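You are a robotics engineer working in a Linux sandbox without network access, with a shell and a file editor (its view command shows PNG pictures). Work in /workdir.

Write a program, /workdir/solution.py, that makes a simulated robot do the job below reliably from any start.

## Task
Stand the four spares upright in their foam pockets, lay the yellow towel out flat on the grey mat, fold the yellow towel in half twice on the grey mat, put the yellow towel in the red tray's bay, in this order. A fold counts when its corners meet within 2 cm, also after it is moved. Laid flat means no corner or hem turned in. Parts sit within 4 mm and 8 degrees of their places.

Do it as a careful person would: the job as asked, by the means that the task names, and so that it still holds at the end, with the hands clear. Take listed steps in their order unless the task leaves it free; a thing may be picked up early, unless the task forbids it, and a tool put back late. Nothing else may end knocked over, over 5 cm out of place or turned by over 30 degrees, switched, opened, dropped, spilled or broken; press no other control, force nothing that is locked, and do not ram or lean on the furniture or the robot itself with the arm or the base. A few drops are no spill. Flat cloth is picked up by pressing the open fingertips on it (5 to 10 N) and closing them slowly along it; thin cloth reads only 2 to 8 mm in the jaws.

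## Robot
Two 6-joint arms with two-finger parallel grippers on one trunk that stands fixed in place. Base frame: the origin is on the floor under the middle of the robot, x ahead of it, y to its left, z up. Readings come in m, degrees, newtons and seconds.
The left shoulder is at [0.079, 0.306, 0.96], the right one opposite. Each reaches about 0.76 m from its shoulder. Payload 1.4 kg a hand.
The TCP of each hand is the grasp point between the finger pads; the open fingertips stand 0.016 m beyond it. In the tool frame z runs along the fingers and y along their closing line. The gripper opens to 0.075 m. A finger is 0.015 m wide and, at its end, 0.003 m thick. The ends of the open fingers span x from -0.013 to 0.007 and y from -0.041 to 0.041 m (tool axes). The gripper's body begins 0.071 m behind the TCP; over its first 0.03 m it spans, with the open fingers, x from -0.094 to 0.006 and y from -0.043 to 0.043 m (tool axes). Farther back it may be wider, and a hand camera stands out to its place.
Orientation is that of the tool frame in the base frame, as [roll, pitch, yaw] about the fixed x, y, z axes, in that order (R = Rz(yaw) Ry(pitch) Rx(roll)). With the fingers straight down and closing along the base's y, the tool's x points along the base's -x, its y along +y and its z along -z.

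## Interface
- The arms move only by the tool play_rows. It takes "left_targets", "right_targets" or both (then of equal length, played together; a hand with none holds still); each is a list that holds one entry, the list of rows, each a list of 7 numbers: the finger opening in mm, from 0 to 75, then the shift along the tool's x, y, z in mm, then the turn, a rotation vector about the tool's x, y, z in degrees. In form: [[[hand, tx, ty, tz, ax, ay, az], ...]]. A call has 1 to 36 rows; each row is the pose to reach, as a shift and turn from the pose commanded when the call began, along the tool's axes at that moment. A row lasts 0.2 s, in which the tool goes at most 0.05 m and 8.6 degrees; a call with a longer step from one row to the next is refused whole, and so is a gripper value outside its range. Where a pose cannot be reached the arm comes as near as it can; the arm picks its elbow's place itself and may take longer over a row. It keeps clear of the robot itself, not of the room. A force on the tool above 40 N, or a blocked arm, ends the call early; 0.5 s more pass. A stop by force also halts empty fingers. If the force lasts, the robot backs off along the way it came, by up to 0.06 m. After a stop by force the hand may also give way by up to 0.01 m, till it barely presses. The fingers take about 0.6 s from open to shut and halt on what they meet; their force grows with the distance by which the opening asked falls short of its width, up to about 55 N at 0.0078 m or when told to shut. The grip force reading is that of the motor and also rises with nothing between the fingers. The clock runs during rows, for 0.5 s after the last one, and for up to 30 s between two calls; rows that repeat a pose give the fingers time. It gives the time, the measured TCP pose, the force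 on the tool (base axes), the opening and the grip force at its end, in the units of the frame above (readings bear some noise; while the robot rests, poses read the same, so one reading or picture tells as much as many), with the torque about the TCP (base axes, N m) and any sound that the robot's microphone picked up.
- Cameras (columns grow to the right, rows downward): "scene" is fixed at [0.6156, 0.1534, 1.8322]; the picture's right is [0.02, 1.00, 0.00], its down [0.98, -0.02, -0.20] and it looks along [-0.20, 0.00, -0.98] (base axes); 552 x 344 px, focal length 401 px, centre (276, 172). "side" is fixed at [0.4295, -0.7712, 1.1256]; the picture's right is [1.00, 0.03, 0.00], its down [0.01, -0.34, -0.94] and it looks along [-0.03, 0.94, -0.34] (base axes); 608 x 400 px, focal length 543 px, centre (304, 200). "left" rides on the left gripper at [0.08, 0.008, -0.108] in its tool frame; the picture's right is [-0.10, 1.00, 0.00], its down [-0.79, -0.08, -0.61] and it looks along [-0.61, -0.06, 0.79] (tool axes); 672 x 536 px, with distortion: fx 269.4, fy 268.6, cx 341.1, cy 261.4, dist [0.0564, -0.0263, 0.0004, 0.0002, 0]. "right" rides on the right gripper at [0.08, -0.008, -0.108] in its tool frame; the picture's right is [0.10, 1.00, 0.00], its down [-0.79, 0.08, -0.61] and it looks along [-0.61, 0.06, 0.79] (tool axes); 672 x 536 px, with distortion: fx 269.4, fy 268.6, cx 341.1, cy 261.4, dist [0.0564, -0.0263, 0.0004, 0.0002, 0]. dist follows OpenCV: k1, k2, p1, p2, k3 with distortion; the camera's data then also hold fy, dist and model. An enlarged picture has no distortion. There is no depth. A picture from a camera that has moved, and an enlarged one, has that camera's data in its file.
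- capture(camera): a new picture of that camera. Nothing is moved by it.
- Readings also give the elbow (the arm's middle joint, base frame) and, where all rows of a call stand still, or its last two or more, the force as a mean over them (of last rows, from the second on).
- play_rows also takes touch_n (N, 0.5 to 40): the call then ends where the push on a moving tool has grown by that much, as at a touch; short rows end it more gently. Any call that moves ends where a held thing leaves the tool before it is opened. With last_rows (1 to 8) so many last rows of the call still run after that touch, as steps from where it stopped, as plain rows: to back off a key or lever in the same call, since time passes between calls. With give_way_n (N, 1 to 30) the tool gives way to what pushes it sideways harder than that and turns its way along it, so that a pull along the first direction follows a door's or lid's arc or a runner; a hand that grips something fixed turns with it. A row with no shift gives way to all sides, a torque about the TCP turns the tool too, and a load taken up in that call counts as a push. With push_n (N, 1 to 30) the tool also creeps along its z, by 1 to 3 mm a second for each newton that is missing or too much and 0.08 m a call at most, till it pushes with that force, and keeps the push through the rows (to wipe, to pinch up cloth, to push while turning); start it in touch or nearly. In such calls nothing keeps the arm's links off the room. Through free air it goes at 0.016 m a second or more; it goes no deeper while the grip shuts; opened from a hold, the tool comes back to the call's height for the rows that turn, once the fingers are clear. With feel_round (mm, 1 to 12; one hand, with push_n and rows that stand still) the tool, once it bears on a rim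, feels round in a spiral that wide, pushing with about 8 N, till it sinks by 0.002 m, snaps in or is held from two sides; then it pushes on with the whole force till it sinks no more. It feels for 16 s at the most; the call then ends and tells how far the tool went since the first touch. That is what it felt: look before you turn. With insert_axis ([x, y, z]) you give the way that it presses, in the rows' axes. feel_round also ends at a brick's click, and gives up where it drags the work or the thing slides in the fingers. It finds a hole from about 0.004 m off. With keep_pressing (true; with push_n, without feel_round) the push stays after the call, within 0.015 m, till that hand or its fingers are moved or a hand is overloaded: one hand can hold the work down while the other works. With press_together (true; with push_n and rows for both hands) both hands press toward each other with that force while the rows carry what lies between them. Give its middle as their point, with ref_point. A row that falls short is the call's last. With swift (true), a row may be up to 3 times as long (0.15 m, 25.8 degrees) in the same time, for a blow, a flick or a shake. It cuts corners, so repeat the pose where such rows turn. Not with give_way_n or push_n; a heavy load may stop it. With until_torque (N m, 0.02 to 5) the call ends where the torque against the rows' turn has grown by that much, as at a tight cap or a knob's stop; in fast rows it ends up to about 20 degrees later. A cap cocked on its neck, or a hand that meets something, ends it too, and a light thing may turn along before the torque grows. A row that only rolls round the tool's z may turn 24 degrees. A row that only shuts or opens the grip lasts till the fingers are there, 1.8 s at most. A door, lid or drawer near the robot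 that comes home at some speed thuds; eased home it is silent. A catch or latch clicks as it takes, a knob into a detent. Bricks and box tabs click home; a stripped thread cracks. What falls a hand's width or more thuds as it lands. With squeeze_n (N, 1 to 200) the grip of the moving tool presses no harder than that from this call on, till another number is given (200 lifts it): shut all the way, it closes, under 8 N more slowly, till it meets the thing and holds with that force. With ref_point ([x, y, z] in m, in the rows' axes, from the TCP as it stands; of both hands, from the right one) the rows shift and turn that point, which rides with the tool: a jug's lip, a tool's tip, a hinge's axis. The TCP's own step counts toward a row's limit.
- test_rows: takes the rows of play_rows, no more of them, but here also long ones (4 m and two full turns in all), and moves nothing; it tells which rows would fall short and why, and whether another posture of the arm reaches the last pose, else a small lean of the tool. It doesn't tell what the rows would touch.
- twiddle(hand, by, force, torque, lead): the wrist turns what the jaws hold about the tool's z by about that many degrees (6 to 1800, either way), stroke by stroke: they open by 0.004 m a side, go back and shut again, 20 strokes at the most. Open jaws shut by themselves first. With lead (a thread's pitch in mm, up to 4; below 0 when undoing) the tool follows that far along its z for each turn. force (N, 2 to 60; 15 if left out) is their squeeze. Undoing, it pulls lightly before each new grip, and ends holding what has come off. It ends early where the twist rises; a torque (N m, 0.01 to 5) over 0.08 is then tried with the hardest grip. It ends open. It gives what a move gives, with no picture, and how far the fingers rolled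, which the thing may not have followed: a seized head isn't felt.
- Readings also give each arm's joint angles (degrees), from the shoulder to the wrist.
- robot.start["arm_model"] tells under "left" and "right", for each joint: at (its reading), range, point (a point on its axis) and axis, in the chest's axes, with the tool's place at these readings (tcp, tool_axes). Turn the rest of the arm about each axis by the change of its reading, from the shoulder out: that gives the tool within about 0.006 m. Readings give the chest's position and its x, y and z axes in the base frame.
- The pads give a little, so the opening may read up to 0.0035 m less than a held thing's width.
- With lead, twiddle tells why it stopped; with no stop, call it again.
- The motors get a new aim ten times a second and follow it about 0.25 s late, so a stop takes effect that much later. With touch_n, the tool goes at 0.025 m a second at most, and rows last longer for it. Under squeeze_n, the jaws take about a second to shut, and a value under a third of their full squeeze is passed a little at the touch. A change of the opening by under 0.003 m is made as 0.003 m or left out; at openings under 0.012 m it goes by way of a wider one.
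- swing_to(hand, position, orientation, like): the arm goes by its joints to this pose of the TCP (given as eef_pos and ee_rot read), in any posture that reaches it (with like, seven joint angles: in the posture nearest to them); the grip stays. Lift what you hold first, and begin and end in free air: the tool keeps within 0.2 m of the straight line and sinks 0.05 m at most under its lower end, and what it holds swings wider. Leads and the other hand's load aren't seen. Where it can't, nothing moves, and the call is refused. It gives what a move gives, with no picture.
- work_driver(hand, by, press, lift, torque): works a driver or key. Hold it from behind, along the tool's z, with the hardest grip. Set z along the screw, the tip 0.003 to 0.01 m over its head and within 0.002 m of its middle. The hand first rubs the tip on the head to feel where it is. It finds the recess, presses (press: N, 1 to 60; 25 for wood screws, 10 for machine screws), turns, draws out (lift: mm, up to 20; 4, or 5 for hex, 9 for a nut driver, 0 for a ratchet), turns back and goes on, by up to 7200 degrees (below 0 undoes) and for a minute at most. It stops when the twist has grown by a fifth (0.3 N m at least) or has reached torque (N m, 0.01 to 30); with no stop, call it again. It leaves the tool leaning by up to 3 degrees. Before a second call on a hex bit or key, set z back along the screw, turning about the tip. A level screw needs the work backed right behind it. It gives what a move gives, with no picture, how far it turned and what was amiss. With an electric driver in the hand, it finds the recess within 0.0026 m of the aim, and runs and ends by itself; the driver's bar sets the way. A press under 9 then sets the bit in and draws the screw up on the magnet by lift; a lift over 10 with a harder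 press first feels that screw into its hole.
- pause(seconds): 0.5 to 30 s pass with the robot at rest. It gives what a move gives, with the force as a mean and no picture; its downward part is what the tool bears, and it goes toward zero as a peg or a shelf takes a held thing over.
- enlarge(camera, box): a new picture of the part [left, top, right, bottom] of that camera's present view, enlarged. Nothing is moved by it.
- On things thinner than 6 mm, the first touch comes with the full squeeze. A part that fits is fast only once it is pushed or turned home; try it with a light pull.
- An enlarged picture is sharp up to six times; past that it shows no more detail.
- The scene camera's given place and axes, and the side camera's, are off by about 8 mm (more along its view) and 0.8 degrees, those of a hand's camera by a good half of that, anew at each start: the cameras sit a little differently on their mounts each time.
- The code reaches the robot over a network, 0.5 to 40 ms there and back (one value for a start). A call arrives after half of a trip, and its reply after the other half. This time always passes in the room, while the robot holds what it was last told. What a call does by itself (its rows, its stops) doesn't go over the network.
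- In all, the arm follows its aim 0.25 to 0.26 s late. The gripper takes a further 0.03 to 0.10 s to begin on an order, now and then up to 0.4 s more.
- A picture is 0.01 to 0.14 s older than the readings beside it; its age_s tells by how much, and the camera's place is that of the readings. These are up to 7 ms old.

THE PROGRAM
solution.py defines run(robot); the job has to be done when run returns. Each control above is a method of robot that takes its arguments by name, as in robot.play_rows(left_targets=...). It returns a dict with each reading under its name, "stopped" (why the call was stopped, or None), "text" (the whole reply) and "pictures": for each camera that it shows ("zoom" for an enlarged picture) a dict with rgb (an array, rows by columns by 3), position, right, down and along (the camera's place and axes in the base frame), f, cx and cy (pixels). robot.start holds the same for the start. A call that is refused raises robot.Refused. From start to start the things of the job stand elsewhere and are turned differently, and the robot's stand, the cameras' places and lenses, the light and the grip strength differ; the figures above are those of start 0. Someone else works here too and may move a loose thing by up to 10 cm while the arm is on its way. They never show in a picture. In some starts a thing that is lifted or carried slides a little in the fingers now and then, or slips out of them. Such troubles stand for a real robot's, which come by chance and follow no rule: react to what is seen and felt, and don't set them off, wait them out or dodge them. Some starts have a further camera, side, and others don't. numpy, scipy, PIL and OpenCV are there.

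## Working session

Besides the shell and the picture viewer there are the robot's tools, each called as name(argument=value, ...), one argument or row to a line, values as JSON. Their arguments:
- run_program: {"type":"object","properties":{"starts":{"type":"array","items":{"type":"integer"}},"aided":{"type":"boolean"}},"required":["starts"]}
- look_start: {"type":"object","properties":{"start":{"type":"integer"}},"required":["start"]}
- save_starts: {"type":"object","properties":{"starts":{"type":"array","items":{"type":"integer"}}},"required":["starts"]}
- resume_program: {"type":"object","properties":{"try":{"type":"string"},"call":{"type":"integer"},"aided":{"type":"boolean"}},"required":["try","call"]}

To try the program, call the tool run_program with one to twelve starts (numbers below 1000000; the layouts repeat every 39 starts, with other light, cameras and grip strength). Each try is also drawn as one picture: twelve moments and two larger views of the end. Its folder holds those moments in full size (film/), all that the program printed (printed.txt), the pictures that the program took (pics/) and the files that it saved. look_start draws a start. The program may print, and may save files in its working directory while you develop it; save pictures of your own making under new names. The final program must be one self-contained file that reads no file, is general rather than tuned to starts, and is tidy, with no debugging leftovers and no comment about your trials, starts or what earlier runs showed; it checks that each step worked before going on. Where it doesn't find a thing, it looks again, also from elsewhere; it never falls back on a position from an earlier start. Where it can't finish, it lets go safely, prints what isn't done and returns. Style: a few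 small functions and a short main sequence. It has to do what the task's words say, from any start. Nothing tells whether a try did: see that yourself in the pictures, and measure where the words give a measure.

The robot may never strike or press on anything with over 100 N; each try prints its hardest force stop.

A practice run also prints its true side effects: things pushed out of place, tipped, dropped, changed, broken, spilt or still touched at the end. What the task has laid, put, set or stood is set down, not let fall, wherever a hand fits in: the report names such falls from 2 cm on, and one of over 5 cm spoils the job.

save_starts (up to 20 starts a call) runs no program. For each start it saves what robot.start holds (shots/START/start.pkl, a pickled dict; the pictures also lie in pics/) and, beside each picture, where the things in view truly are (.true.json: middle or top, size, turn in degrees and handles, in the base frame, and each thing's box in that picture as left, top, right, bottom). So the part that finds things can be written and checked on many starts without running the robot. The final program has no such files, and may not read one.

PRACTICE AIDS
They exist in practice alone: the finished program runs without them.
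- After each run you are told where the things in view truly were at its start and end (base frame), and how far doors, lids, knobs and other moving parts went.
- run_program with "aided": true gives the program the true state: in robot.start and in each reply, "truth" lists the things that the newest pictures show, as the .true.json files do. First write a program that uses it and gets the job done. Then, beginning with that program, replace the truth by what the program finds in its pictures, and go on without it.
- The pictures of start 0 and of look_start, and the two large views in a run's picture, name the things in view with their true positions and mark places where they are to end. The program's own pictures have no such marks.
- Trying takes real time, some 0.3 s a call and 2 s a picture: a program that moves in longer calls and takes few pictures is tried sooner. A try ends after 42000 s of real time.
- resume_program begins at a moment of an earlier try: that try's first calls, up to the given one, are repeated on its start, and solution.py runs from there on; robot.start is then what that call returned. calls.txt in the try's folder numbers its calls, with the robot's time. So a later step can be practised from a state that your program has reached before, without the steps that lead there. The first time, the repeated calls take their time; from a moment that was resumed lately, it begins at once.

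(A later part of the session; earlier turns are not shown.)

View /workdir/v/a.png

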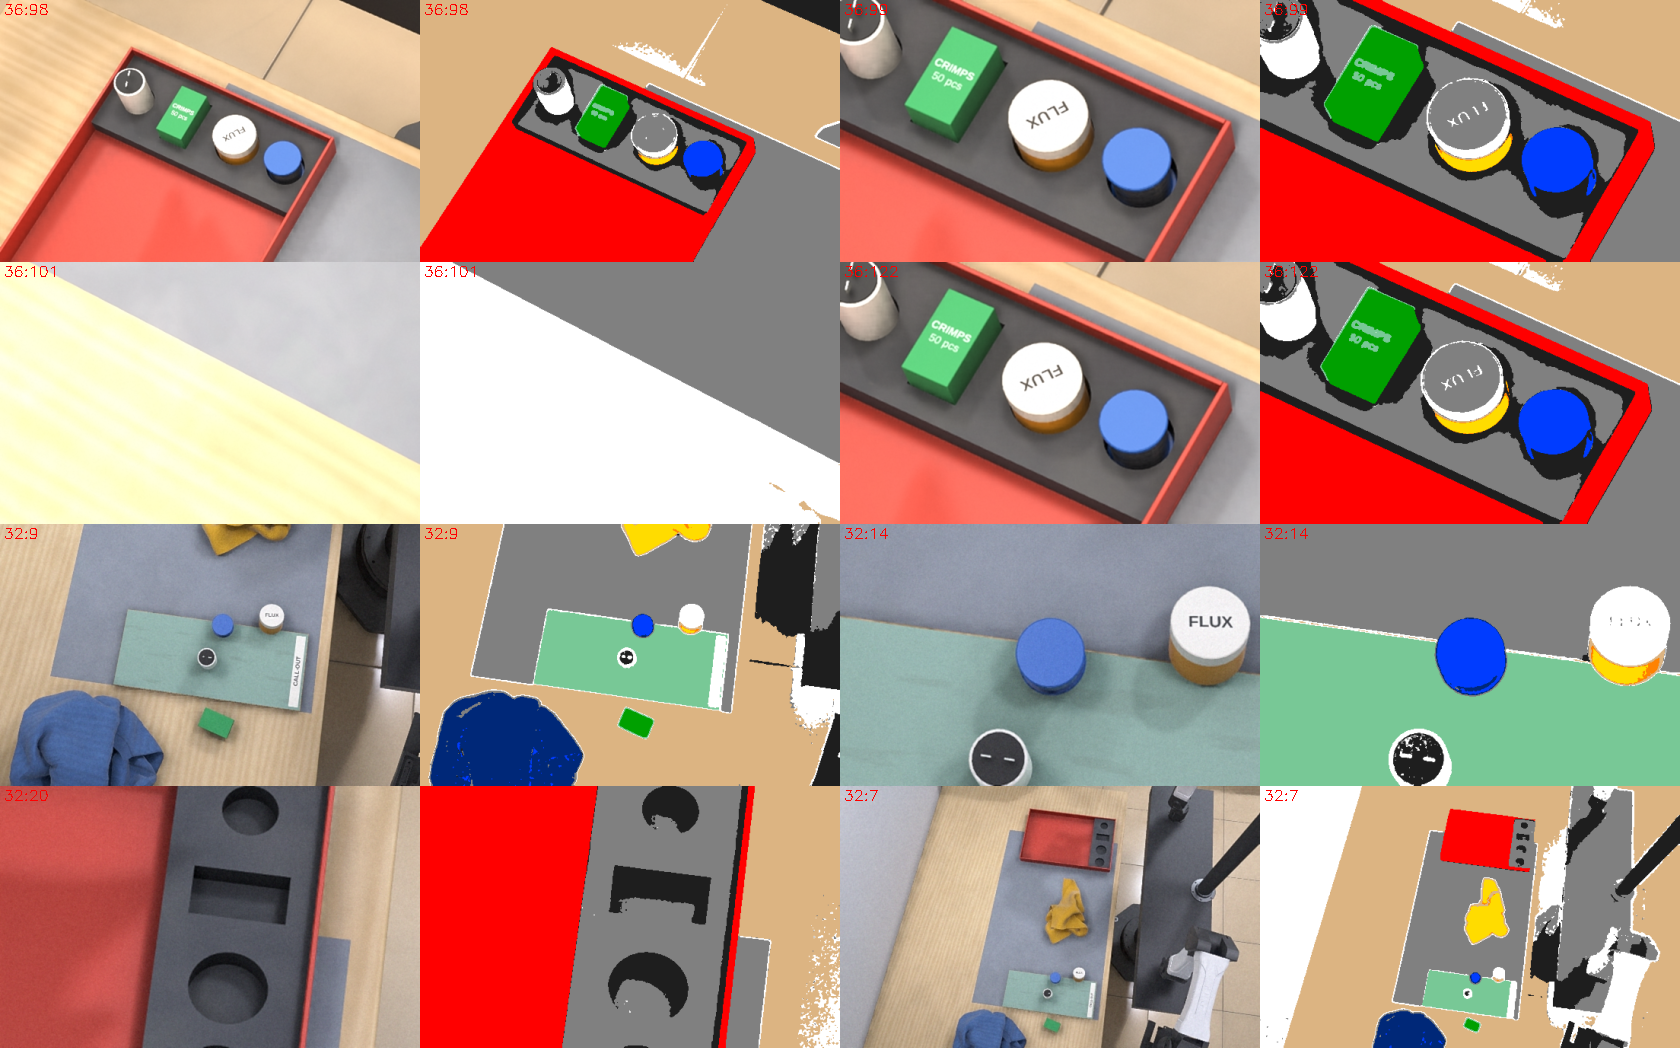

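```bash
cd /workdir; grep -v '^   \|^plan\|^SPARE hold\|^SPARE rel\|^survey foam' runs/031_start28/log.txt | cut -c1-210
```

```text
FINGERS left [ 6.2  0.6 -6.5]
FINGERS right [-5.3  2.9 -0.5]
SPARE survey crimp box t=20.4 at [0.658 0.396 0.759] tilt 0.2 seat [259.4 571.1   1.9] False
SPARE survey flux jar t=20.4 at [0.644 0.49  0.76 ] tilt 1.1 seat [245.9 607.1   2.1] False
SPARE survey solder reel t=20.4 at [0.398 0.407 0.76 ] tilt 0.4 seat [  0.2 470.1   2.4] False
SPARE survey capacitor t=20.4 at [0.463 0.401 0.768] tilt 0.5 seat [ 64.7 630.1   2.1] False
TROUBLE 30.8 the crimp box is not where it was seen
SPARE survey crimp box t=37.3 at [0.658 0.396 0.759] tilt 0.2 seat [259.4 571.    2. ] False
SPARE survey flux jar t=37.3 at [0.644 0.489 0.761] tilt 1.3 seat [246.  606.8   3.2] False
SPARE survey solder reel t=37.3 at [0.398 0.407 0.761] tilt 0.3 seat [  0.2 470.    2.5] False
SPARE survey capacitor t=37.3 at [0.464 0.401 0.768] tilt 0.5 seat [ 64.8 630.    2.3] False
SPARE approach crimp box t=45.7 at [0.675 0.395 0.774] tilt 40.0 seat [276.5 570.2  17.4] False
TROUBLE 50.0 the crimp box is not where it was seen
SPARE survey crimp box t=56.3 at [0.658 0.396 0.759] tilt 0.2 seat [259.4 571.    2. ] False
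SPARE survey flux jar t=56.3 at [0.644 0.489 0.761] tilt 1.2 seat [245.9 606.6   3.5] False
SPARE survey solder reel t=56.3 at [0.398 0.407 0.76 ] tilt 0.4 seat [  0.2 470.1   2.5] False
SPARE survey capacitor t=56.3 at [0.464 0.401 0.768] tilt 0.5 seat [ 64.8 630.    2.2] False
TROUBLE 65.2 the flux jar is not where it was seen
SPARE survey crimp box t=71.4 at [0.658 0.395 0.759] tilt 0.2 seat [259.5 570.9   1.9] False
SPARE survey flux jar t=71.4 at [0.644 0.489 0.76 ] tilt 1.3 seat [246.  606.9   2.8] False
SPARE survey solder reel t=71.4 at [0.399 0.406 0.763] tilt 0.5 seat [  0.9 469.4   5.2] False
SPARE survey capacitor t=71.4 at [0.463 0.401 0.768] tilt 0.5 seat [ 64.7 630.1   2.1] False
TROUBLE 80.6 the flux jar is not where it was seen
SPARE survey crimp box t=86.8 at [0.658 0.396 0.759] tilt 0.2 seat [259.4 571.    2. ] False
SPARE survey flux jar t=86.8 at [0.644 0.489 0.762] tilt 1.3 seat [246.  606.5   4. ] False
SPARE survey solder reel t=86.8 at [0.398 0.407 0.76 ] tilt 0.3 seat [  0.2 470.1   2.5] False
SPARE survey capacitor t=86.8 at [0.464 0.4   0.768] tilt 0.5 seat [ 64.8 630.    2.3] False
SPARE approach solder reel t=97.6 at [0.397 0.407 0.761] tilt 0.9 seat [ -0.4 471.    3.2] False
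SPARE approach solder reel t=126.3 at [0.391 0.024 0.752] tilt 0.4 seat [-6.9 87.8 -5.9] False
TRIAL reel ok true 0 None sq 30 dirtool -147 dirout -4 n 3 dz 3.9 off [0.7 1.5 0.2] tilt 0.4 yaw 15.6 slip 0.1
SPARE approach capacitor t=155.6 at [0.463 0.4   0.769] tilt 0.1 seat [ 64.1 629.9   3. ] False
SPARE approach capacitor t=183.6 at [0.391 0.026 0.76 ] tilt 0.4 seat [ -8.2 255.9  -5.9] False
TRIAL capacitor ok true 0 None sq 30 dirtool 172 dirout 4 n 3 dz 2.5 off [ 1.2 -0.5 -1.6] tilt 0.2 yaw -29.2 slip 0.9
SPARE approach crimp box t=212.5 at [0.663 0.398 0.76 ] tilt 0.5 seat [264.5 573.1   3.2] False
SPARE approach crimp box t=242.9 at [0.39  0.026 0.751] tilt 0.4 seat [ -8.1 201.7  -5.9] False
TRIAL box ok true 0 None sq 20 dirtool -118 dirout 9 n 3 dz 4.5 off [0.7 1.3 0.8] tilt 0.0 yaw -0.7 slip 0.3
SPARE approach flux jar t=275.3 at [0.678 0.499 0.763] tilt 10.9 seat [279.6 616.7   5.5] False
SPARE approach flux jar t=279.4 at [0.651 0.491 0.761] tilt 0.9 seat [252.9 608.2   3.2] False
SPARE approach flux jar t=283.8 at [0.649 0.49  0.761] tilt 1.0 seat [250.8 607.8   3.3] False
SPARE approach flux jar t=313.2 at [0.392 0.023 0.752] tilt 0.8 seat [ -6.2 140.4  -5.8] False
TRIAL jar ok true 0 None sq 30 dirtool -171 dirout 17 n 3 dz 2.6 off [ 1.4  1.  -0.8] tilt 0.2 yaw 44.4 slip 0.3
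SPARE survey crimp box t=334.4 at [ 0.399 -0.175  0.757] tilt 0.0 seat [0.4 0.7 0. ] True
SPARE survey flux jar t=334.4 at [ 0.398 -0.117  0.758] tilt 0.0 seat [0.4 0.7 0. ] True
SPARE survey solder reel t=334.4 at [ 0.398 -0.063  0.758] tilt 0.0 seat [0.3 0.7 0. ] True
SPARE survey capacitor t=334.4 at [ 0.399 -0.229  0.766] tilt 0.0 seat [0.5 0.7 0. ] True
TOWEL 129 334.4 box [158. 247.] at [-45. -36.] yaw 20.8 area 0.239
flat? [0.1575 0.2471] 20.8 0.239 0.1092 [1.3, 1.5, 2.1, 2.7] [0.5114 0.1476 0.738 ]
STEP spread_towel 334.4
pinch left [-30, -162, 0] [-0.6723  0.7403  0.    ] 0.0 False 0.03 pitch 0 lean 4
TOWEL 132 361.8 box [153. 263.] at [-58.  47.] yaw -29.4 area 0.290
trail 0.46 0.293 0.6
pinch right [-100, -66, 0] [0.0526 0.9986 0.    ] 0.57 False 0.024 pitch 24 lean 5
stretch 0.476 0.462 [np.float64(96.0), np.float64(180.0)]
TOWEL 134 397.0 box [191. 425.] at [-101.   20.] yaw -0.8 area 0.467
hems [0.5705 0.4151 0.7935] [(0.66, [0.358, 0.09])]
hems [ 0.5506 -0.0446  0.7948] [(0.84, [0.402, 0.25])]
TOWEL 135 403.6 box [218. 395.] at [-55.   1.] yaw -18.0 area 0.547
hems [ 0.5508 -0.0489  0.7941] [(0.94, [0.404, 0.24])]
pinch left [-152, 56, 0] [ 0.9736 -0.2281  0.    ] 0.0 False 0.03 pitch 0 lean 4
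stretch 0.37 0.347 [np.float64(180.0), np.float64(180.0)]
TOWEL 137 442.2 box [280. 377.] at [-81.  -5.] yaw 0.8 area 1.006
flat? [0.2796 0.3774] 0.8 1.006 0.0087 [0.6, 0.6, 0.7, 1.0] [0.4756 0.1786 0.738 ]
STEP fold_away 442.2
pinch left [-219, 167, 0] [0.9999 0.0135 0.    ] 0.0 True 0.0195 pitch 0 lean 6
pinch right [-212, -181, 0] [0.9999 0.0135 0.    ] 0.0 True 0.0155 pitch 0 lean 8
FOLD left start [-217, 181, 3] end [-76, 181, 3] b [-72, 179, 0] w 0.0024
FOLD right start [-209, -194, 3] end [-73, -183, 3] b [-84, -171, 0] w 0.0024
TOWEL 144 481.7 box [138. 381.] at [-106.   20.] yaw -12.7 area 0.491
folded? [-3.2  0.4] 0.951
MISFIT 146 2 true None seen 11 with covered 76 [[-4, 189, 14], [-7, 193, 6], [0, 184, 6], [0, 184, 6], [-76, 181, 3]]
flat? [0.1378 0.3814] -12.7 0.491 0.0182 [0.5, 0.9, 1.3, 1.8] [0.4499 0.2034 0.738 ]
STEP spread_towel 481.7
pinch left [-80, -176, 0] [-0.5668  0.8238  0.    ] 0.0 False 0.03 pitch 0 lean 4
TOWEL 148 513.4 box [158. 213.] at [-65.  70.] yaw -8.0 area 0.244
trail 0.46 0.255 0.7
TOWEL 149 522.2 box [163. 315.] at [-98.  21.] yaw -18.1 area 0.331
trail 0.37 0.322 0.7
pinch right [-214, -75, 0] [0.9314 0.364  0.    ] 0.0 False 0.03 pitch 0 lean 4
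stretch 0.354 0.338 [np.float64(101.0), np.float64(180.0)]
TOWEL 151 561.5 box [136. 388.] at [-12.  12.] yaw 3.9 area 0.450
flat? [0.136  0.3883] 3.9 0.45 0.0429 [0.4, 0.9, 1.2, 2.0] [0.5439 0.196  0.738 ]
STEP spread_towel 561.5
pinch left [36, 209, 9] [-0.5463 -0.8376  0.    ] 0.14 False 0.03 pitch 8 lean 4
TOWEL 154 595.9 box [212. 285.] at [-84.  56.] yaw -22.3 area 0.481
trail 0.46 0.3 2.9
pinch right [-133, -72, 0] [0.4542 0.8909 0.    ] 0.3 False 0.03 pitch 0 lean 10
stretch 0.479 0.464 [np.float64(97.0), np.float64(95.0)]
TOWEL 156 630.0 box [195. 471.] at [-90. -12.] yaw 2.3 area 0.496
hems [0.5604 0.4135 0.7929] [(0.28, [0.409, 0.1]), (0.78, [0.366, 0.231])]
hems [ 0.5508 -0.0458  0.7926] [(0.91, [0.366, 0.231])]
TOWEL 157 636.5 box [232. 439.] at [-82. -24.] yaw -3.7 area 0.555
hems [ 0.554  -0.0479  0.7927] [(0.92, [0.362, 0.219])]
pinch left [-194, 35, 0] [ 0.9911 -0.1333  0.    ] 0.0 False 0.03 pitch 0 lean 4
stretch 0.371 0.35 [np.float64(0.0), np.float64(0.0)]
TOWEL 159 683.8 box [276. 378.] at [-67. -14.] yaw 3.2 area 0.992
flat? [0.2756 0.3777] 3.2 0.992 0.013 [0.8, 0.9, 0.9, 1.3] [0.489  0.1701 0.738 ]
STEP fold_away 683.8
pinch left [-212, 150, 0] [0.9984 0.0562 0.    ] 0.0 True 0.0195 pitch 0 lean 6
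pinch right [-185, -194, 0] [0.9984 0.0562 0.    ] 0.0 True 0.0155 pitch 0 lean 8
FOLD left start [-212, 164, 3] end [-76, 184, 3] b [-72, 184, 0] w 0.0024
FOLD right start [-181, -207, 3] end [-76, -175, 3] b [-88, -165, 0] w 0.0025
TOWEL 166 723.1 box [141. 383.] at [-105.   29.] yaw -13.7 area 0.486
folded? [-0.1  2. ] 0.915
MISFIT 168 2 true None seen 15 with covered 15 [[-5, 198, 14], [8, 192, 6], [8, 192, 6], [8, 192, 6]]
MISFIT 169 2 true None seen 6 with covered 14 [[-86, -165, 14], [-81, -168, 6], [-81, -168, 6], [-81, -168, 6], [-76, -175, 3]]
STEP fold_across 723.1
pinch left [-146, -158, 0] [0.2369 0.9715 0.    ] 0.0 True 0.03 pitch 0 lean 11
TROUBLE 744.2 the pinch missed the towel or one of its layers
TOWEL 171 751.0 box [140. 385.] at [-105.   23.] yaw -13.1 area 0.490
folded? [ -3.6 190.9] 0.922
folded? [-0.6  3.9] 0.922
MISFIT 173 2 true None seen 14 with covered 14 [[-6, 195, 14], [7, 188, 6], [7, 188, 6], [7, 188, 6]]
MISFIT 174 2 true None seen 6 with covered 6 [[-82, -174, 14], [-83, -176, 6], [-83, -176, 6], [-78, -172, 6]]
STEP fold_across 751.0
pinch left [-143, -164, 0] [0.2273 0.9738 0.    ] 0.0 True 0.03 pitch 0 lean 11
FOLD left start [-143, -164, 3] end [-56, 205, 3] b [-56, 185, 0] w 0.0046 shove 0
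TOWEL 177 784.4 box [147. 196.] at [-45. 133.] yaw -15.3 area 0.262
folded? [3.1 1.7] 0.926
MISFIT 179 4 true None seen 21 with covered 49 [[48, 187, 26], [48, 208, 6], [49, 206, 6], [49, 206, 6], [5, 187, 3]]
folded? [   6.1 -185.3] 0.926
flat? [0.1471 0.1957] -15.3 0.262 0.0164 [0.9, 1.0, 1.0, 2.4] [0.5108 0.3173 0.738 ]
STEP spread_towel 784.4
pinch left [43, 195, 0] [-0.9674  0.2532  0.    ] 0.43 False 0.024 pitch 16 lean 5
TOWEL 181 814.0 box [208. 287.] at [-100.   74.] yaw -12.8 area 0.399
trail 0.46 0.335 0.6
pinch right [-230, -43, 0] [0.8279 0.5609 0.    ] 0.0 False 0.03 pitch 0 lean 4
STOP 832.6 stopped in row 6 (left hand): the force on the tool passed its limit at 40 N (the readings are from after the stop); the commanded pose is now the measured one []
TROUBLE 832.6 a move was stopped
TOWEL 183 856.0 box [160. 302.] at [-130.   30.] yaw 0.3 area 0.283
flat? [0.16   0.3024] 0.3 0.283 0.1018 [0.8, 1.1, 1.7, 2.6] [0.4257 0.2138 0.738 ]
STEP spread_towel 856.0
pinch left [-109, 181, 0] [-0.2288 -0.9735  0.    ] 0.0 False 0.03 pitch 0 lean 4
TOWEL 186 892.8 box [179. 274.] at [-64.  55.] yaw -33.6 area 0.381
trail 0.46 0.31 2.6
pinch right [-107, -81, 0] [0.327 0.945 0.   ] 0.42 False 0.03 pitch 24 lean 4
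TROUBLE the hand did not get to the towel's hem
TOWEL 188 908.0 box [179. 277.] at [-62.  63.] yaw -38.4 area 0.382
pinch right [-102, -83, 0] [0.309  0.9511 0.    ] 0.42 False 0.03 pitch 24 lean 4
stretch 0.458 0.446 [np.float64(92.0), np.float64(101.0)]
TOWEL 190 941.2 box [213. 457.] at [-89.  -3.] yaw 1.6 area 0.532
hems [0.5964 0.4244 0.7859] [(0.91, [0.362, 0.109]), (0.49, [0.404, 0.248])]
hems [ 0.5486 -0.0329  0.7729] [(0.23, [0.404, 0.248])]
TOWEL 191 948.0 box [240. 444.] at [-77.  13.] yaw 3.8 area 0.571
hems [0.5827 0.4186 0.7764] [(0.92, [0.363, 0.127])]
pinch right [-193, -57, 0] [0.9898 0.1425 0.    ] 0.14 False 0.03 pitch 8 lean 4
stretch 0.347 0.333 [np.float64(180.0), np.float64(180.0)]
TOWEL 193 985.6 box [282. 377.] at [-59.   3.] yaw 1.3 area 1.007
flat? [0.2821 0.3774] 1.3 1.007 0.0145 [0.6, 0.9, 1.0, 1.1] [0.4972 0.1869 0.738 ]
STEP spread_towel 985.6
pinch left [-194, 173, 0] [ 0.9998 -0.0203  0.    ] 0.0 False 0.024 pitch 0 lean 5
pinch right [-190, -172, 0] [0.9908 0.1351 0.    ] 0.0 False 0.024 pitch 0 lean 5
TROUBLE 997.8 the hand did not get to the towel's hem
TOWEL 197 1004.5 box [282. 377.] at [-59.   3.] yaw 1.3 area 1.007
flat? [0.2821 0.3774] 1.3 1.007 0.0132 [0.7, 0.9, 1.0, 1.1] [0.4972 0.1869 0.738 ]
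STEP fold_away 1004.5
pinch left [-196, 172, 0] [0.9997 0.0224 0.    ] 0.0 True 0.0195 pitch 0 lean 6
pinch right [-192, -172, 0] [0.9997 0.0224 0.    ] 0.0 True 0.0155 pitch 0 lean 8
TROUBLE 1016.7 the hand did not get to the towel's hem
TOWEL 201 1023.5 box [282. 377.] at [-59.   3.] yaw 1.3 area 1.007
folded? [141.2  -3.7] 0.962
flat? [0.2822 0.3773] 1.3 1.007 0.0133 [0.6, 0.9, 0.9, 1.1] [0.4972 0.1869 0.738 ]
STEP fold_away 1023.5
pinch left [-196, 173, 0] [0.9997 0.0228 0.    ] 0.0 True 0.0195 pitch 0 lean 6
pinch right [-192, -172, 0] [0.9997 0.0228 0.    ] 0.0 True 0.0155 pitch 0 lean 8
TROUBLE 1035.4 the hand did not get to the towel's hem
TOWEL 205 1042.1 box [282. 378.] at [-59.   3.] yaw 1.2 area 1.006
folded? [141.   -3.5] 0.962
flat? [0.282  0.3775] 1.2 1.006 0.0145 [0.6, 0.9, 1.1, 1.1] [0.4971 0.187  0.738 ]
RESULT True False 1042.1
SPARE survey crimp box t=1042.1 at [ 0.399 -0.175  0.757] tilt 0.0 seat [0.6 0.6 0. ] True
SPARE survey flux jar t=1042.1 at [ 0.398 -0.117  0.758] tilt 0.0 seat [0.5 0.6 0. ] True
SPARE survey solder reel t=1042.1 at [ 0.398 -0.063  0.758] tilt 0.0 seat [0.4 0.6 0. ] True
SPARE survey capacitor t=1042.1 at [ 0.399 -0.229  0.766] tilt 0.0 seat [0.7 0.6 0. ] True
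```

```bash
cd /workdir; grep -v '^   \|^plan\|^SPARE\|^survey foam' runs/031_start37/log.txt | cut -c1-210
```

```text
FINGERS left [-3.   3.7  1.9]
FINGERS right [-1.5 -4.2 -4.8]
TRIAL box ok true 0 None sq 20 dirtool 152 dirout 13 n 3 dz 5.0 off [ 1.8 -0.   0.6] tilt 1.0 yaw -0.6 slip 0.9
TRIAL jar ok true 0 None sq 30 dirtool 159 dirout 19 n 3 dz 5.8 off [ 1.3 -0.3  1.8] tilt 0.2 yaw -44.1 slip 0.6
TRIAL reel ok true 0 None sq 30 dirtool 170 dirout 11 n 3 dz 4.0 off [ 0.5 -0.2  0.1] tilt 0.2 yaw -45.5 slip 0.3
TRIAL capacitor BAD true 0 None sq 30 dirtool -165 dirout -19 n 3 dz 16.8 off [-0.3 -3.8 13.1] tilt 0.1 yaw -29.8 slip 0.2
TRIAL capacitor BAD true 0 None sq 30 dirtool 151 dirout 25 n 3 dz 15.7 off [-1.   2.6 12.9] tilt 0.9 yaw -31.0 slip 0.4
TRIAL capacitor ok true 0 None sq 30 dirtool -120 dirout -64 n 3 dz 2.9 off [ 0.8  0.2 -1.2] tilt 1.2 yaw -29.8 slip 1.1
TOWEL 91 264.9 box [159. 244.] at [-42. -38.] yaw 23.1 area 0.235
flat? [0.1594 0.2438] 23.1 0.235 0.1143 [1.3, 1.3, 1.5, 2.0] [0.4438 0.1028 0.738 ]
STEP spread_towel 264.9
pinch left [-27, -162, 0] [-0.693  0.721  0.   ] 0.0 False 0.03 pitch 0 lean 4
TOWEL 94 292.9 box [171. 190.] at [-48.   0.] yaw -14.4 area 0.216
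trail 0.46 0.285 1.7
pinch right [-149, -52, 0] [0.9818 0.1901 0.    ] 0.0 False 0.03 pitch 0 lean 4
stretch 0.463 0.443 [np.float64(95.0), np.float64(180.0)]
TOWEL 96 325.6 box [191. 454.] at [-62.  -6.] yaw -0.2 area 0.408
hems [0.5021 0.3588 0.7949] [(0.86, [0.328, 0.081])]
hems [ 0.5016 -0.0715  0.7938] []
TOWEL 97 332.1 box [223. 384.] at [2. 4.] yaw -28.9 area 0.456
hems [0.5024 0.359  0.7951] [(0.85, [0.33, 0.087])]
pinch right [-156, -54, 0] [0.995  0.0999 0.    ] 0.0 False 0.03 pitch 0 lean 4
stretch 0.353 0.342 [np.float64(180.0), np.float64(180.0)]
TOWEL 99 370.2 box [283. 356.] at [-40. -14.] yaw 2.3 area 0.873
flat? [0.2832 0.3561] 2.3 0.873 0.0647 [0.6, 1.1, 1.6, 3.2] [0.4457 0.126  0.738 ]
STEP spread_towel 370.2
pinch left [-176, 94, 0] [ 0.9968 -0.0794  0.    ] 0.0 False 0.024 pitch 0 lean 5
pinch right [-170, -182, 0] [0.996  0.0896 0.    ] 0.0 False 0.024 pitch 0 lean 5
stretch 0.317 0.29 [np.float64(0.0), np.float64(180.0)]
TOWEL 103 410.7 box [278. 374.] at [-60.  39.] yaw 0.1 area 0.964
flat? [0.2784 0.3744] 0.1 0.964 0.0416 [0.9, 1.0, 1.0, 3.8] [0.426 0.179 0.738]
STEP spread_towel 410.7
pinch left [-194, 207, 0] [1.     0.0031 0.    ] 0.0 False 0.024 pitch 0 lean 5
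pinch right [-194, -129, 0] [0.9995 0.0314 0.    ] 0.0 False 0.024 pitch 0 lean 5
stretch 0.378 0.353 [np.float64(0.0), np.float64(180.0)]
TOWEL 107 450.7 box [281. 379.] at [-56.   1.] yaw 1.0 area 1.015
flat? [0.2806 0.3787] 1.0 1.015 0.0077 [0.7, 0.7, 0.8, 0.9] [0.4303 0.1414 0.738 ]
STEP fold_away 450.7
pinch left [-195, 174, 0] [0.9998 0.0174 0.    ] 0.0 True 0.0195 pitch 0 lean 6
pinch right [-188, -175, 0] [0.9998 0.0174 0.    ] 0.0 True 0.0155 pitch 0 lean 8
FOLD left start [-192, 187, 3] end [-43, 189, 3] b [-39, 183, 0] w 0.0024
FOLD right start [-186, -188, 3] end [-43, -179, 3] b [-55, -164, 0] w 0.0024
TOWEL 114 487.9 box [140. 385.] at [-111.    8.] yaw -1.9 area 0.502
folded? [-1.1  3.5] 0.95
MISFIT 116 2 true None seen 2 with covered 12 [[-37, 197, 14], [-37, 199, 6], [-37, 199, 6], [-36, 197, 6], [-43, 189, 3]]
MISFIT 117 2 true None seen 5 with covered 7 [[-47, -174, 14], [-46, -179, 6], [-46, -179, 6], [-45, -177, 6], [-43, -179, 3]]
STEP fold_across 487.9
pinch left [-109, -181, 0] [0.0325 0.9995 0.    ] 0.0 True 0.03 pitch 0 lean 11
FOLD left start [-109, -181, 3] end [-99, 197, 3] b [-95, 177, 0] w 0.0045 shove 0
TOWEL 120 519.8 box [139. 195.] at [-107.  107.] yaw -3.9 area 0.253
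folded? [-5.2  0.6] 0.952
MISFIT 122 4 true None seen 20 with covered 20 [[-36, 181, 26], [-38, 201, 6], [-38, 201, 6], [-31, 190, 6], [-38, 195, 3]]
folded? [  -2.2 -186.4] 0.952
flat? [0.1388 0.1946] -3.9 0.253 0.014 [0.7, 1.0, 1.1, 1.5] [0.3788 0.2476 0.738 ]
STEP spread_towel 519.8
pinch left [-41, 199, 0] [-0.6849 -0.7287  0.    ] 0.28 False 0.03 pitch -16 lean 4
TOWEL 124 554.0 box [130. 109.] at [-14.  31.] yaw -2.9 area 0.100
trail 0.46 0.211 1.4
TOWEL 125 562.8 box [145. 282.] at [-34. -12.] yaw -33.5 area 0.293
trail 0.37 0.346 1.1
pinch right [-81, -151, 0] [0.2333 0.9724 0.    ] 0.0 False 0.03 pitch 0 lean 4
stretch 0.408 0.39 [np.float64(80.0), np.float64(93.0)]
TOWEL 127 590.9 box [106. 402.] at [  2. -20.] yaw -0.7 area 0.276
hems [0.5019 0.3346 0.7932] []
hems [ 0.5024 -0.0485  0.7961] []
TOWEL 128 596.5 box [136. 364.] at [17.  4.] yaw -0.8 area 0.319
hems [0.502  0.3346 0.793 ] []
TROUBLE no second corner
TOWEL 129 605.8 box [159. 135.] at [11. 35.] yaw 27.6 area 0.147
trail 0.46 0.235 1.6
TOWEL 130 614.4 box [163. 279.] at [-26. -27.] yaw -23.3 area 0.291
trail 0.37 0.347 1.7
pinch right [-85, -152, 0] [0.4444 0.8958 0.    ] 0.0 False 0.03 pitch 0 lean 4
stretch 0.415 0.398 [np.float64(80.0), np.float64(80.0)]
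TOWEL 132 642.5 box [102. 404.] at [  4. -17.] yaw -0.9 area 0.262
hems [0.501  0.3369 0.7937] []
hems [ 0.5015 -0.0504  0.7965] []
TOWEL 133 647.9 box [125. 366.] at [14.  6.] yaw 2.4 area 0.304
hems [0.5012 0.337  0.794 ] []
TROUBLE no second corner
TROUBLE 647.9 no long side of the towel was found
TOWEL 134 664.2 box [150. 247.] at [-66.  25.] yaw 4.0 area 0.242
flat? [0.1502 0.2469] 4.0 0.242 0.142 [1.3, 1.3, 1.5, 1.6] [0.42   0.1652 0.738 ]
STEP spread_towel 664.2
pinch left [-2, -95, 0] [-0.4468  0.8946  0.    ] 0.0 False 0.03 pitch 0 lean 4
TOWEL 137 690.3 box [190.  95.] at [-48.  44.] yaw 1.3 area 0.100
trail 0.46 0.197 1.3
TOWEL 138 699.0 box [137. 248.] at [-51.  32.] yaw -43.2 area 0.274
trail 0.37 0.3 0.9
pinch right [-85, -98, 0] [0.0001 1.     0.    ] 0.0 False 0.03 pitch 0 lean 4
stretch 0.388 0.369 [np.float64(85.0), np.float64(111.0)]
TOWEL 140 738.9 box [261. 339.] at [43. 26.] yaw -26.0 area 0.503
flat? [0.2608 0.3393] -26.0 0.503 0.1662 [0.6, 0.8, 1.8, 2.1] [0.5289 0.1661 0.738 ]
STEP spread_towel 738.9
pinch left [76, -173, 0] [0.334  0.9426 0.    ] 0.71 False 0.024 pitch 32 lean 5
TOWEL 143 766.8 box [186. 137.] at [-65.  23.] yaw 2.4 area 0.159
trail 0.46 0.255 1.1
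TOWEL 144 775.1 box [163. 253.] at [-103.   -5.] yaw -14.0 area 0.279
trail 0.37 0.338 1.6
pinch right [-80, -141, 0] [-0.0588  0.9983  0.    ] 0.0 False 0.03 pitch 0 lean 4
stretch 0.382 0.37 [np.float64(83.0), np.float64(112.0)]
TOWEL 146 817.1 box [237. 418.] at [-14.  -3.] yaw -0.0 area 0.568
flat? [0.2373 0.4184] -0.0 0.568 0.1061 [0.5, 0.6, 0.8, 1.2] [0.4717 0.1377 0.738 ]
STEP spread_towel 817.1
pinch left [96, 168, 0] [-0.8214  0.5704  0.    ] 0.43 False 0.024 pitch 16 lean 5
TOWEL 149 849.8 box [164. 193.] at [-35.  -5.] yaw 2.0 area 0.207
trail 0.46 0.288 1.3
pinch right [-48, -101, 0] [-0.0995  0.995   0.    ] 0.14 False 0.03 pitch 8 lean 4
stretch 0.427 0.412 [np.float64(78.0), np.float64(110.0)]
TOWEL 151 879.7 box [186. 439.] at [-61. -10.] yaw 2.1 area 0.413
hems [0.5024 0.3442 0.7939] [(0.93, [0.386, 0.059])]
hems [ 0.4991 -0.0558  0.7971] [(0.72, [0.329, 0.222])]
TOWEL 152 885.1 box [204. 404.] at [-40.  -3.] yaw 14.2 area 0.527
hems [0.5021 0.3441 0.7939] [(0.94, [0.388, 0.067])]
pinch right [-98, -73, 0] [0.9127 0.4086 0.    ] 0.0 False 0.03 pitch 0 lean 4
stretch 0.343 0.328 [np.float64(96.0), np.float64(180.0)]
TOWEL 154 923.7 box [277. 380.] at [-45.   8.] yaw 0.6 area 1.000
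flat? [0.2773 0.3803] 0.6 1.0 0.0121 [0.6, 0.6, 0.9, 1.3] [0.4411 0.1479 0.738 ]
STEP fold_away 923.7
pinch left [-178, 180, 0] [0.9999 0.0111 0.    ] 0.0 True 0.0195 pitch 0 lean 6
pinch right [-177, -169, 0] [0.9999 0.0111 0.    ] 0.0 True 0.0155 pitch 0 lean 8
FOLD left start [-177, 194, 3] end [-50, 192, 3] b [-46, 191, 0] w 0.0024
FOLD right start [-175, -182, 3] end [-43, -170, 3] b [-55, -159, 0] w 0.0027
TOWEL 161 961.1 box [137. 385.] at [-112.   16.] yaw -0.8 area 0.504
folded? [-4.1  4.2] 0.972
MISFIT 163 2 true None seen 2 with covered 17 [[-44, 208, 14], [-44, 208, 6], [-43, 207, 6], [-43, 207, 6], [-50, 192, 3]]
MISFIT 164 2 true None seen 7 with covered 11 [[-54, -170, 14], [-49, -174, 6], [-48, -173, 6], [-48, -173, 6], [-43, -170, 3]]
STEP fold_across 961.1
pinch left [-113, -175, 0] [0.0148 0.9999 0.    ] 0.0 True 0.03 pitch 0 lean 11
TROUBLE 982.5 the pinch missed the towel or one of its layers
TOWEL 166 989.0 box [139. 383.] at [-113.   18.] yaw -1.7 area 0.500
folded? [ -5.3 188.6] 0.958
folded? [-2.3  1.6] 0.958
MISFIT 168 2 true None seen 1 with covered 1 [[-43, 206, 14], [-42, 206, 6], [-42, 206, 6], [-42, 206, 6]]
MISFIT 169 2 true None seen 5 with covered 5 [[-58, -170, 14], [-56, -174, 6], [-55, -173, 6], [-55, -173, 6]]
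STEP fold_across 989.0
pinch left [-117, -170, 0] [0.0292 0.9996 0.    ] 0.0 True 0.03 pitch 0 lean 11
TROUBLE 1010.2 the pinch missed the towel or one of its layers
TOWEL 171 1016.8 box [140. 386.] at [-115.   16.] yaw -2.4 area 0.504
folded? [ -4.2 191.6] 0.951
folded? [-1.2  4.6] 0.951
MISFIT 173 2 true None seen 2 with covered 2 [[-42, 206, 14], [-43, 206, 6], [-42, 205, 6], [-42, 205, 6]]
MISFIT 174 2 true None seen 5 with covered 5 [[-63, -172, 14], [-59, -175, 6], [-59, -175, 6], [-59, -175, 6]]
STEP fold_across 1016.8
pinch left [-124, -174, 0] [0.0413 0.9991 0.    ] 0.0 True 0.03 pitch 0 lean 11
FOLD left start [-124, -174, 3] end [-105, 206, 3] b [-102, 186, 0] w 0.006 shove 0
TOWEL 177 1048.7 box [148. 192.] at [-110.  112.] yaw -3.3 area 0.262
folded? [ 3.9 -1.6] 0.936
MISFIT 179 4 true None seen 21 with covered 21 [[-32, 188, 26], [-44, 205, 6], [-42, 204, 6], [-32, 188, 6], [-44, 204, 3]]
folded? [   6.9 -188.6] 0.936
flat? [0.1479 0.1924] -3.3 0.262 0.0162 [0.7, 1.1, 1.1, 2.3] [0.3762 0.2529 0.738 ]
RESULT True False 1048.7
```

```bash
cd /workdir; for k in 27 35; do echo "=== $k"; grep -v '^   \|^plan\|^SPARE\|^survey foam\|^pinch\|^hems' runs/031_start$k/log.txt | cut -c1-190; done
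```

```text
=== 27
FINGERS left [-3.2  2.9 -1.4]
FINGERS right [-2.7 -0.1  5.1]
TRIAL box ok true 0 None sq 20 dirtool 153 dirout 11 n 3 dz 6.1 off [ 2.4  0.4 -2. ] tilt 2.5 yaw 1.0 slip 2.5
TRIAL jar ok true 0 None sq 30 dirtool -168 dirout -12 n 3 dz 2.9 off [ 0.7  1.3 -1.4] tilt 0.2 yaw 14.5 slip 0.6
TROUBLE 141.1 the solder reel is not where it was seen
TRIAL reel ok true 0 None sq 30 dirtool -164 dirout -6 n 3 dz 4.8 off [0.4 2.4 0.3] tilt 0.2 yaw 15.5 slip 0.4
TRIAL capacitor ok true 0 None sq 30 dirtool 174 dirout 10 n 3 dz 3.3 off [ 1.5 -0.5 -0.8] tilt 0.6 yaw -60.5 slip 0.7
TOWEL 90 262.4 box [160. 248.] at [-43. -34.] yaw 21.0 area 0.244
flat? [0.1595 0.2484] 21.0 0.244 0.112 [1.3, 1.6, 1.7, 2.4] [0.445  0.1034 0.738 ]
STEP spread_towel 262.4
TOWEL 93 289.3 box [186. 334.] at [-35.  85.] yaw -5.8 area 0.419
trail 0.46 0.299 1.7
stretch 0.45 0.437 [np.float64(93.0), np.float64(180.0)]
TOWEL 95 320.8 box [196. 413.] at [-68.  48.] yaw 0.3 area 0.388
TOWEL 96 326.9 box [229. 318.] at [ 1. -9.] yaw -37.0 area 0.461
TROUBLE no second corner
TOWEL 97 337.1 box [251. 118.] at [-21. -57.] yaw -38.9 area 0.209
trail 0.46 0.282 1.1
stretch 0.41 0.396 [np.float64(104.0), np.float64(89.0)]
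TOWEL 99 367.4 box [169. 410.] at [-44.  23.] yaw 0.8 area 0.315
TOWEL 100 373.5 box [186. 393.] at [-25.  13.] yaw -7.9 area 0.433
stretch 0.308 0.286 [np.float64(0.0), np.float64(68.0)]
TOWEL 102 412.1 box [165. 251.] at [-39. 120.] yaw -2.6 area 0.279
trail 0.46 0.228 2.5
TOWEL 103 420.6 box [172. 318.] at [-68.  62.] yaw -10.9 area 0.344
trail 0.37 0.32 1.3
stretch 0.365 0.344 [np.float64(92.0), np.float64(180.0)]
TOWEL 105 458.7 box [281. 376.] at [-59.  26.] yaw -0.5 area 1.008
flat? [0.2806 0.3763] -0.5 1.008 0.0084 [0.7, 0.7, 0.9, 1.1] [0.4298 0.1636 0.738 ]
STEP fold_away 458.7
FOLD left start [-191, 214, 3] end [-50, 199, 3] b [-46, 196, 0] w 0.0034
FOLD right start [-193, -158, 3] end [-50, -165, 3] b [-61, -152, 0] w 0.0023
TOWEL 112 495.7 box [142. 385.] at [-116.   19.] yaw -1.7 area 0.506
folded? [1.  3.8] 0.943
MISFIT 114 2 true None seen 15 with covered 15 [[-50, 206, 14], [-50, 210, 6], [-39, 200, 6], [-39, 200, 6], [-50, 199, 3]]
MISFIT 115 2 true None seen 10 with covered 10 [[-50, -164, 14], [-54, -173, 6], [-52, -172, 6], [-52, -172, 6], [-50, -165, 3]]
STEP fold_across 495.7
STOP 508.6 stopped in row 12 (left hand): the force on the tool passed its limit at 52 N (the readings are from after the stop); the commanded pose is now the measured one []
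TROUBLE 514.2 a move was stopped
SHORT 517.1 None ['row 4 (row 4: joint 4 at its end (1 is at the shoulder); short by 0.026 m and 1.0 degrees)']
TROUBLE 517.1 an arm cannot go there
TOWEL 117 523.1 box [146. 381.] at [-121.    8.] yaw -3.4 area 0.491
folded? [  1.8 187.3] 0.898
folded? [4.8 0.3] 0.898
MISFIT 119 2 true None seen 14 with covered 14 [[-55, 193, 14], [-56, 195, 6], [-44, 188, 6], [-44, 188, 6]]
MISFIT 120 2 true None seen 9 with covered 9 [[-71, -178, 14], [-76, -186, 6], [-75, -185, 6], [-71, -179, 6]]
STEP fold_across 523.1
FOLD left start [-137, -176, 3] end [-107, 192, 3] b [-104, 172, 0] w 0.0061 shove 0
TOWEL 123 554.6 box [145. 190.] at [-112.  106.] yaw -0.3 area 0.257
folded? [ 1.5 -3.9] 0.944
MISFIT 125 4 true None seen 26 with covered 26 [[-40, 183, 26], [-58, 201, 6], [-38, 189, 6], [-38, 189, 6], [-46, 187, 3]]
folded? [   4.5 -190.9] 0.944
flat? [0.1455 0.1901] -0.3 0.257 0.0135 [0.7, 0.8, 1.5, 1.8] [0.3762 0.2434 0.738 ]
STEP spread_towel 554.6
TOWEL 127 592.1 box [172. 273.] at [24. 97.] yaw -8.4 area 0.303
trail 0.46 0.226 1.3
TOWEL 128 600.9 box [177. 359.] at [-25.  36.] yaw -12.7 area 0.396
trail 0.37 0.341 1.3
stretch 0.384 0.37 [np.float64(79.0), np.float64(91.0)]
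TOWEL 130 637.4 box [146. 395.] at [37. 11.] yaw 3.0 area 0.372
flat? [0.1464 0.3948] 3.0 0.372 0.0598 [0.4, 0.8, 1.0, 1.4] [0.5251 0.1478 0.738 ]
STEP spread_towel 637.4
TOWEL 133 664.6 box [153. 371.] at [-48.  66.] yaw -25.4 area 0.386
trail 0.46 0.332 0.8
stretch 0.464 0.459 [np.float64(84.0), np.float64(109.0)]
TOWEL 135 694.1 box [174. 484.] at [-52.  21.] yaw 0.5 area 0.414
TOWEL 136 701.0 box [209. 446.] at [-40.   5.] yaw -8.5 area 0.539
stretch 0.335 0.322 [np.float64(0.0), np.float64(86.0)]
TOWEL 138 741.5 box [279. 381.] at [-37.  30.] yaw 1.1 area 0.976
flat? [0.2792 0.3807] 1.1 0.976 0.0265 [0.7, 0.8, 1.2, 1.4] [0.4519 0.1678 0.738 ]
STEP spread_towel 741.5
stretch 0.361 0.347 [np.float64(0.0), np.float64(180.0)]
TOWEL 142 779.0 box [279. 377.] at [-38.  16.] yaw 2.1 area 0.992
flat? [0.2793 0.3771] 2.1 0.992 0.0115 [0.7, 0.8, 0.8, 0.9] [0.451  0.1531 0.738 ]
STEP fold_away 779.0
FOLD left start [-173, 197, 3] end [-51, 207, 3] b [-47, 204, 0] w 0.0023
FOLD right start [-162, -176, 3] end [-48, -157, 3] b [-59, -144, 0] w 0.0027
TOWEL 149 815.1 box [139. 386.] at [-113.   31.] yaw -0.5 area 0.503
folded? [-1.7  4.9] 0.952
MISFIT 151 2 true None seen 4 with covered 16 [[-44, 218, 14], [-44, 222, 6], [-44, 222, 6], [-44, 222, 6], [-51, 207, 3]]
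MISFIT 152 2 true None seen 8 with covered 8 [[-44, -152, 14], [-46, -160, 6], [-44, -159, 6], [-44, -159, 6], [-48, -157, 3]]
STEP fold_across 815.1
FOLD left start [-107, -162, 3] end [-107, 223, 3] b [-103, 203, 0] w 0.0046 shove 0
TOWEL 155 846.7 box [141. 196.] at [-113.  129.] yaw -3.3 area 0.260
folded? [-3.1  2.4] 0.958
MISFIT 157 4 true None seen 11 with covered 14 [[-48, 208, 26], [-48, 219, 6], [-46, 218, 6], [-43, 211, 6], [-45, 221, 3]]
STEP turn_bundle 846.7
TOWEL 158 867.2 box [197. 140.] at [-108.  -79.] yaw -1.5 area 0.255
folded? [-4.1  3. ] 0.942
MISFIT 160 4 true None seen 11 with covered 11 [[-190, -17, 26], [-193, -13, 6], [-200, -19, 6], [-201, -20, 6]]
STEP stow 867.2
TOWEL 164 904.5 box [197. 144.] at [  31. -330.] yaw 5.8 area 0.268
folded? [-0.1  3.4] 0.958
MISFIT 166 4 true None seen 8 with covered 8 [[-64, -269, 30], [-70, -270, 10], [-70, -270, 10], [-71, -272, 10]]
RESULT True True 904.5
=== 35
FINGERS left [-0.8  1.8  0.2]
FINGERS right [-3.  -0.  -2.2]
TRIAL box ok true 0 None sq 20 dirtool -118 dirout 2 n 3 dz 4.3 off [1.  1.8 1.4] tilt 0.8 yaw 1.0 slip 0.9
TRIAL jar ok true 0 None sq 30 dirtool 174 dirout 9 n 3 dz 2.9 off [ 1.7  0.1 -0.7] tilt 0.5 yaw 44.4 slip 0.4
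TRIAL reel ok true 0 None sq 30 dirtool -169 dirout 2 n 3 dz 3.8 off [ 0.8  0.8 -0.6] tilt 0.5 yaw -0.6 slip 0.8
TRIAL capacitor ok true 0 None sq 30 dirtool -180 dirout -2 n 3 dz 2.0 off [ 1.7  0.  -2.2] tilt 1.2 yaw -74.2 slip 1.1
TOWEL 83 239.3 box [159. 246.] at [-44. -36.] yaw 20.5 area 0.242
flat? [0.1587 0.246 ] 20.5 0.242 0.1082 [1.0, 1.6, 2.1, 2.3] [0.4474 0.1603 0.738 ]
STEP spread_towel 239.3
TOWEL 86 265.9 box [172. 311.] at [-37.  60.] yaw -11.1 area 0.376
trail 0.46 0.291 2.2
stretch 0.424 0.41 [np.float64(94.0), np.float64(103.0)]
TOWEL 88 296.3 box [190. 445.] at [-70.  -2.] yaw -0.6 area 0.434
TOWEL 89 302.1 box [209. 423.] at [-49.  -9.] yaw -9.3 area 0.504
stretch 0.286 0.271 [np.float64(0.0), np.float64(81.0)]
TOWEL 91 339.6 box [186. 279.] at [-13.  76.] yaw 9.9 area 0.344
trail 0.46 0.208 0.9
TOWEL 92 348.1 box [178. 361.] at [-56.  25.] yaw -0.2 area 0.479
trail 0.37 0.314 1.4
stretch 0.401 0.382 [np.float64(70.0), np.float64(104.0)]
TOWEL 94 376.9 box [237. 427.] at [-82.  -7.] yaw -1.4 area 0.621
TOWEL 95 384.0 box [272. 364.] at [-19. -36.] yaw 14.8 area 0.663
stretch 0.419 0.402 [np.float64(180.0), np.float64(73.0)]
TOWEL 97 425.8 box [187. 352.] at [-88.  50.] yaw -36.0 area 0.380
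trail 0.46 0.334 2.6
stretch 0.444 0.428 [np.float64(98.0), np.float64(-106.0)]
TOWEL 99 456.4 box [197. 451.] at [-55.  -3.] yaw 4.0 area 0.409
TOWEL 100 462.4 box [199. 410.] at [-52. -21.] yaw 3.0 area 0.450
stretch 0.368 0.353 [np.float64(180.0), np.float64(180.0)]
TOWEL 102 498.0 box [272. 357.] at [-10. -25.] yaw 12.2 area 0.605
flat? [0.2718 0.3572] 12.2 0.605 0.1543 [0.5, 0.7, 1.0, 1.3] [0.4805 0.1713 0.738 ]
STEP spread_towel 498.0
TOWEL 105 527.6 box [147. 354.] at [-85.  39.] yaw -25.5 area 0.317
trail 0.46 0.34 1.8
stretch 0.468 0.459 [np.float64(90.0), np.float64(-106.0)]
TOWEL 107 559.4 box [169. 465.] at [-45.   5.] yaw 1.3 area 0.401
TOWEL 108 568.0 box [198. 453.] at [-19.  -1.] yaw 12.5 area 0.535
stretch 0.357 0.346 [np.float64(106.0), np.float64(180.0)]
TOWEL 110 605.1 box [280. 381.] at [-38. -11.] yaw -1.2 area 0.995
flat? [0.2797 0.3808] -1.2 0.995 0.0156 [0.6, 0.8, 1.0, 1.2] [0.4533 0.1852 0.738 ]
STEP spread_towel 605.1
stretch 0.365 0.349 [np.float64(0.0), np.float64(180.0)]
TOWEL 114 643.7 box [279. 379.] at [-62.   2.] yaw 1.6 area 1.003
flat? [0.2787 0.3786] 1.6 1.003 0.0094 [0.6, 0.6, 0.7, 1.0] [0.4293 0.1974 0.738 ]
STEP fold_away 643.7
FOLD left start [-201, 185, 3] end [-58, 184, 3] b [-54, 176, 0] w 0.0036
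FOLD right start [-188, -187, 3] end [-52, -185, 3] b [-64, -167, 0] w 0.0025
TOWEL 121 680.9 box [138. 379.] at [-122.    2.] yaw 0.7 area 0.495
folded? [-2.8 -1.9] 0.961
MISFIT 123 2 true None seen 14 with covered 14 [[-67, 182, 14], [-56, 186, 6], [-53, 184, 6], [-53, 184, 6], [-58, 184, 3]]
MISFIT 124 2 true None seen 8 with covered 8 [[-52, -180, 14], [-52, -187, 6], [-52, -187, 6], [-52, -187, 6], [-52, -185, 3]]
STEP fold_across 680.9
FOLD left start [-114, -187, 3] end [-118, 190, 3] b [-114, 170, 0] w 0.0042 shove 0
TOWEL 127 710.5 box [142. 191.] at [-122.   98.] yaw -0.5 area 0.254
folded? [-2.  -3.2] 0.954
MISFIT 129 4 true None seen 6 with covered 6 [[-59, 181, 26], [-57, 187, 6], [-57, 187, 6], [-57, 187, 6], [-58, 184, 3]]
STEP turn_bundle 710.5
TOWEL 130 728.9 box [187. 141.] at [-102.  -86.] yaw -1.2 area 0.253
folded? [-2.6 -6.5] 0.971
MISFIT 132 4 true None seen 8 with covered 8 [[-187, -19, 26], [-191, -18, 6], [-195, -21, 6], [-195, -21, 6]]
STEP stow 728.9
TOWEL 136 766.7 box [193. 146.] at [  28. -333.] yaw 2.7 area 0.259
folded? [ 1.5 -1.4] 0.941
MISFIT 138 4 true None seen 15 with covered 15 [[-64, -263, 30], [-65, -265, 10], [-65, -265, 10], [-72, -276, 10]]
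RESULT True True 766.7
```

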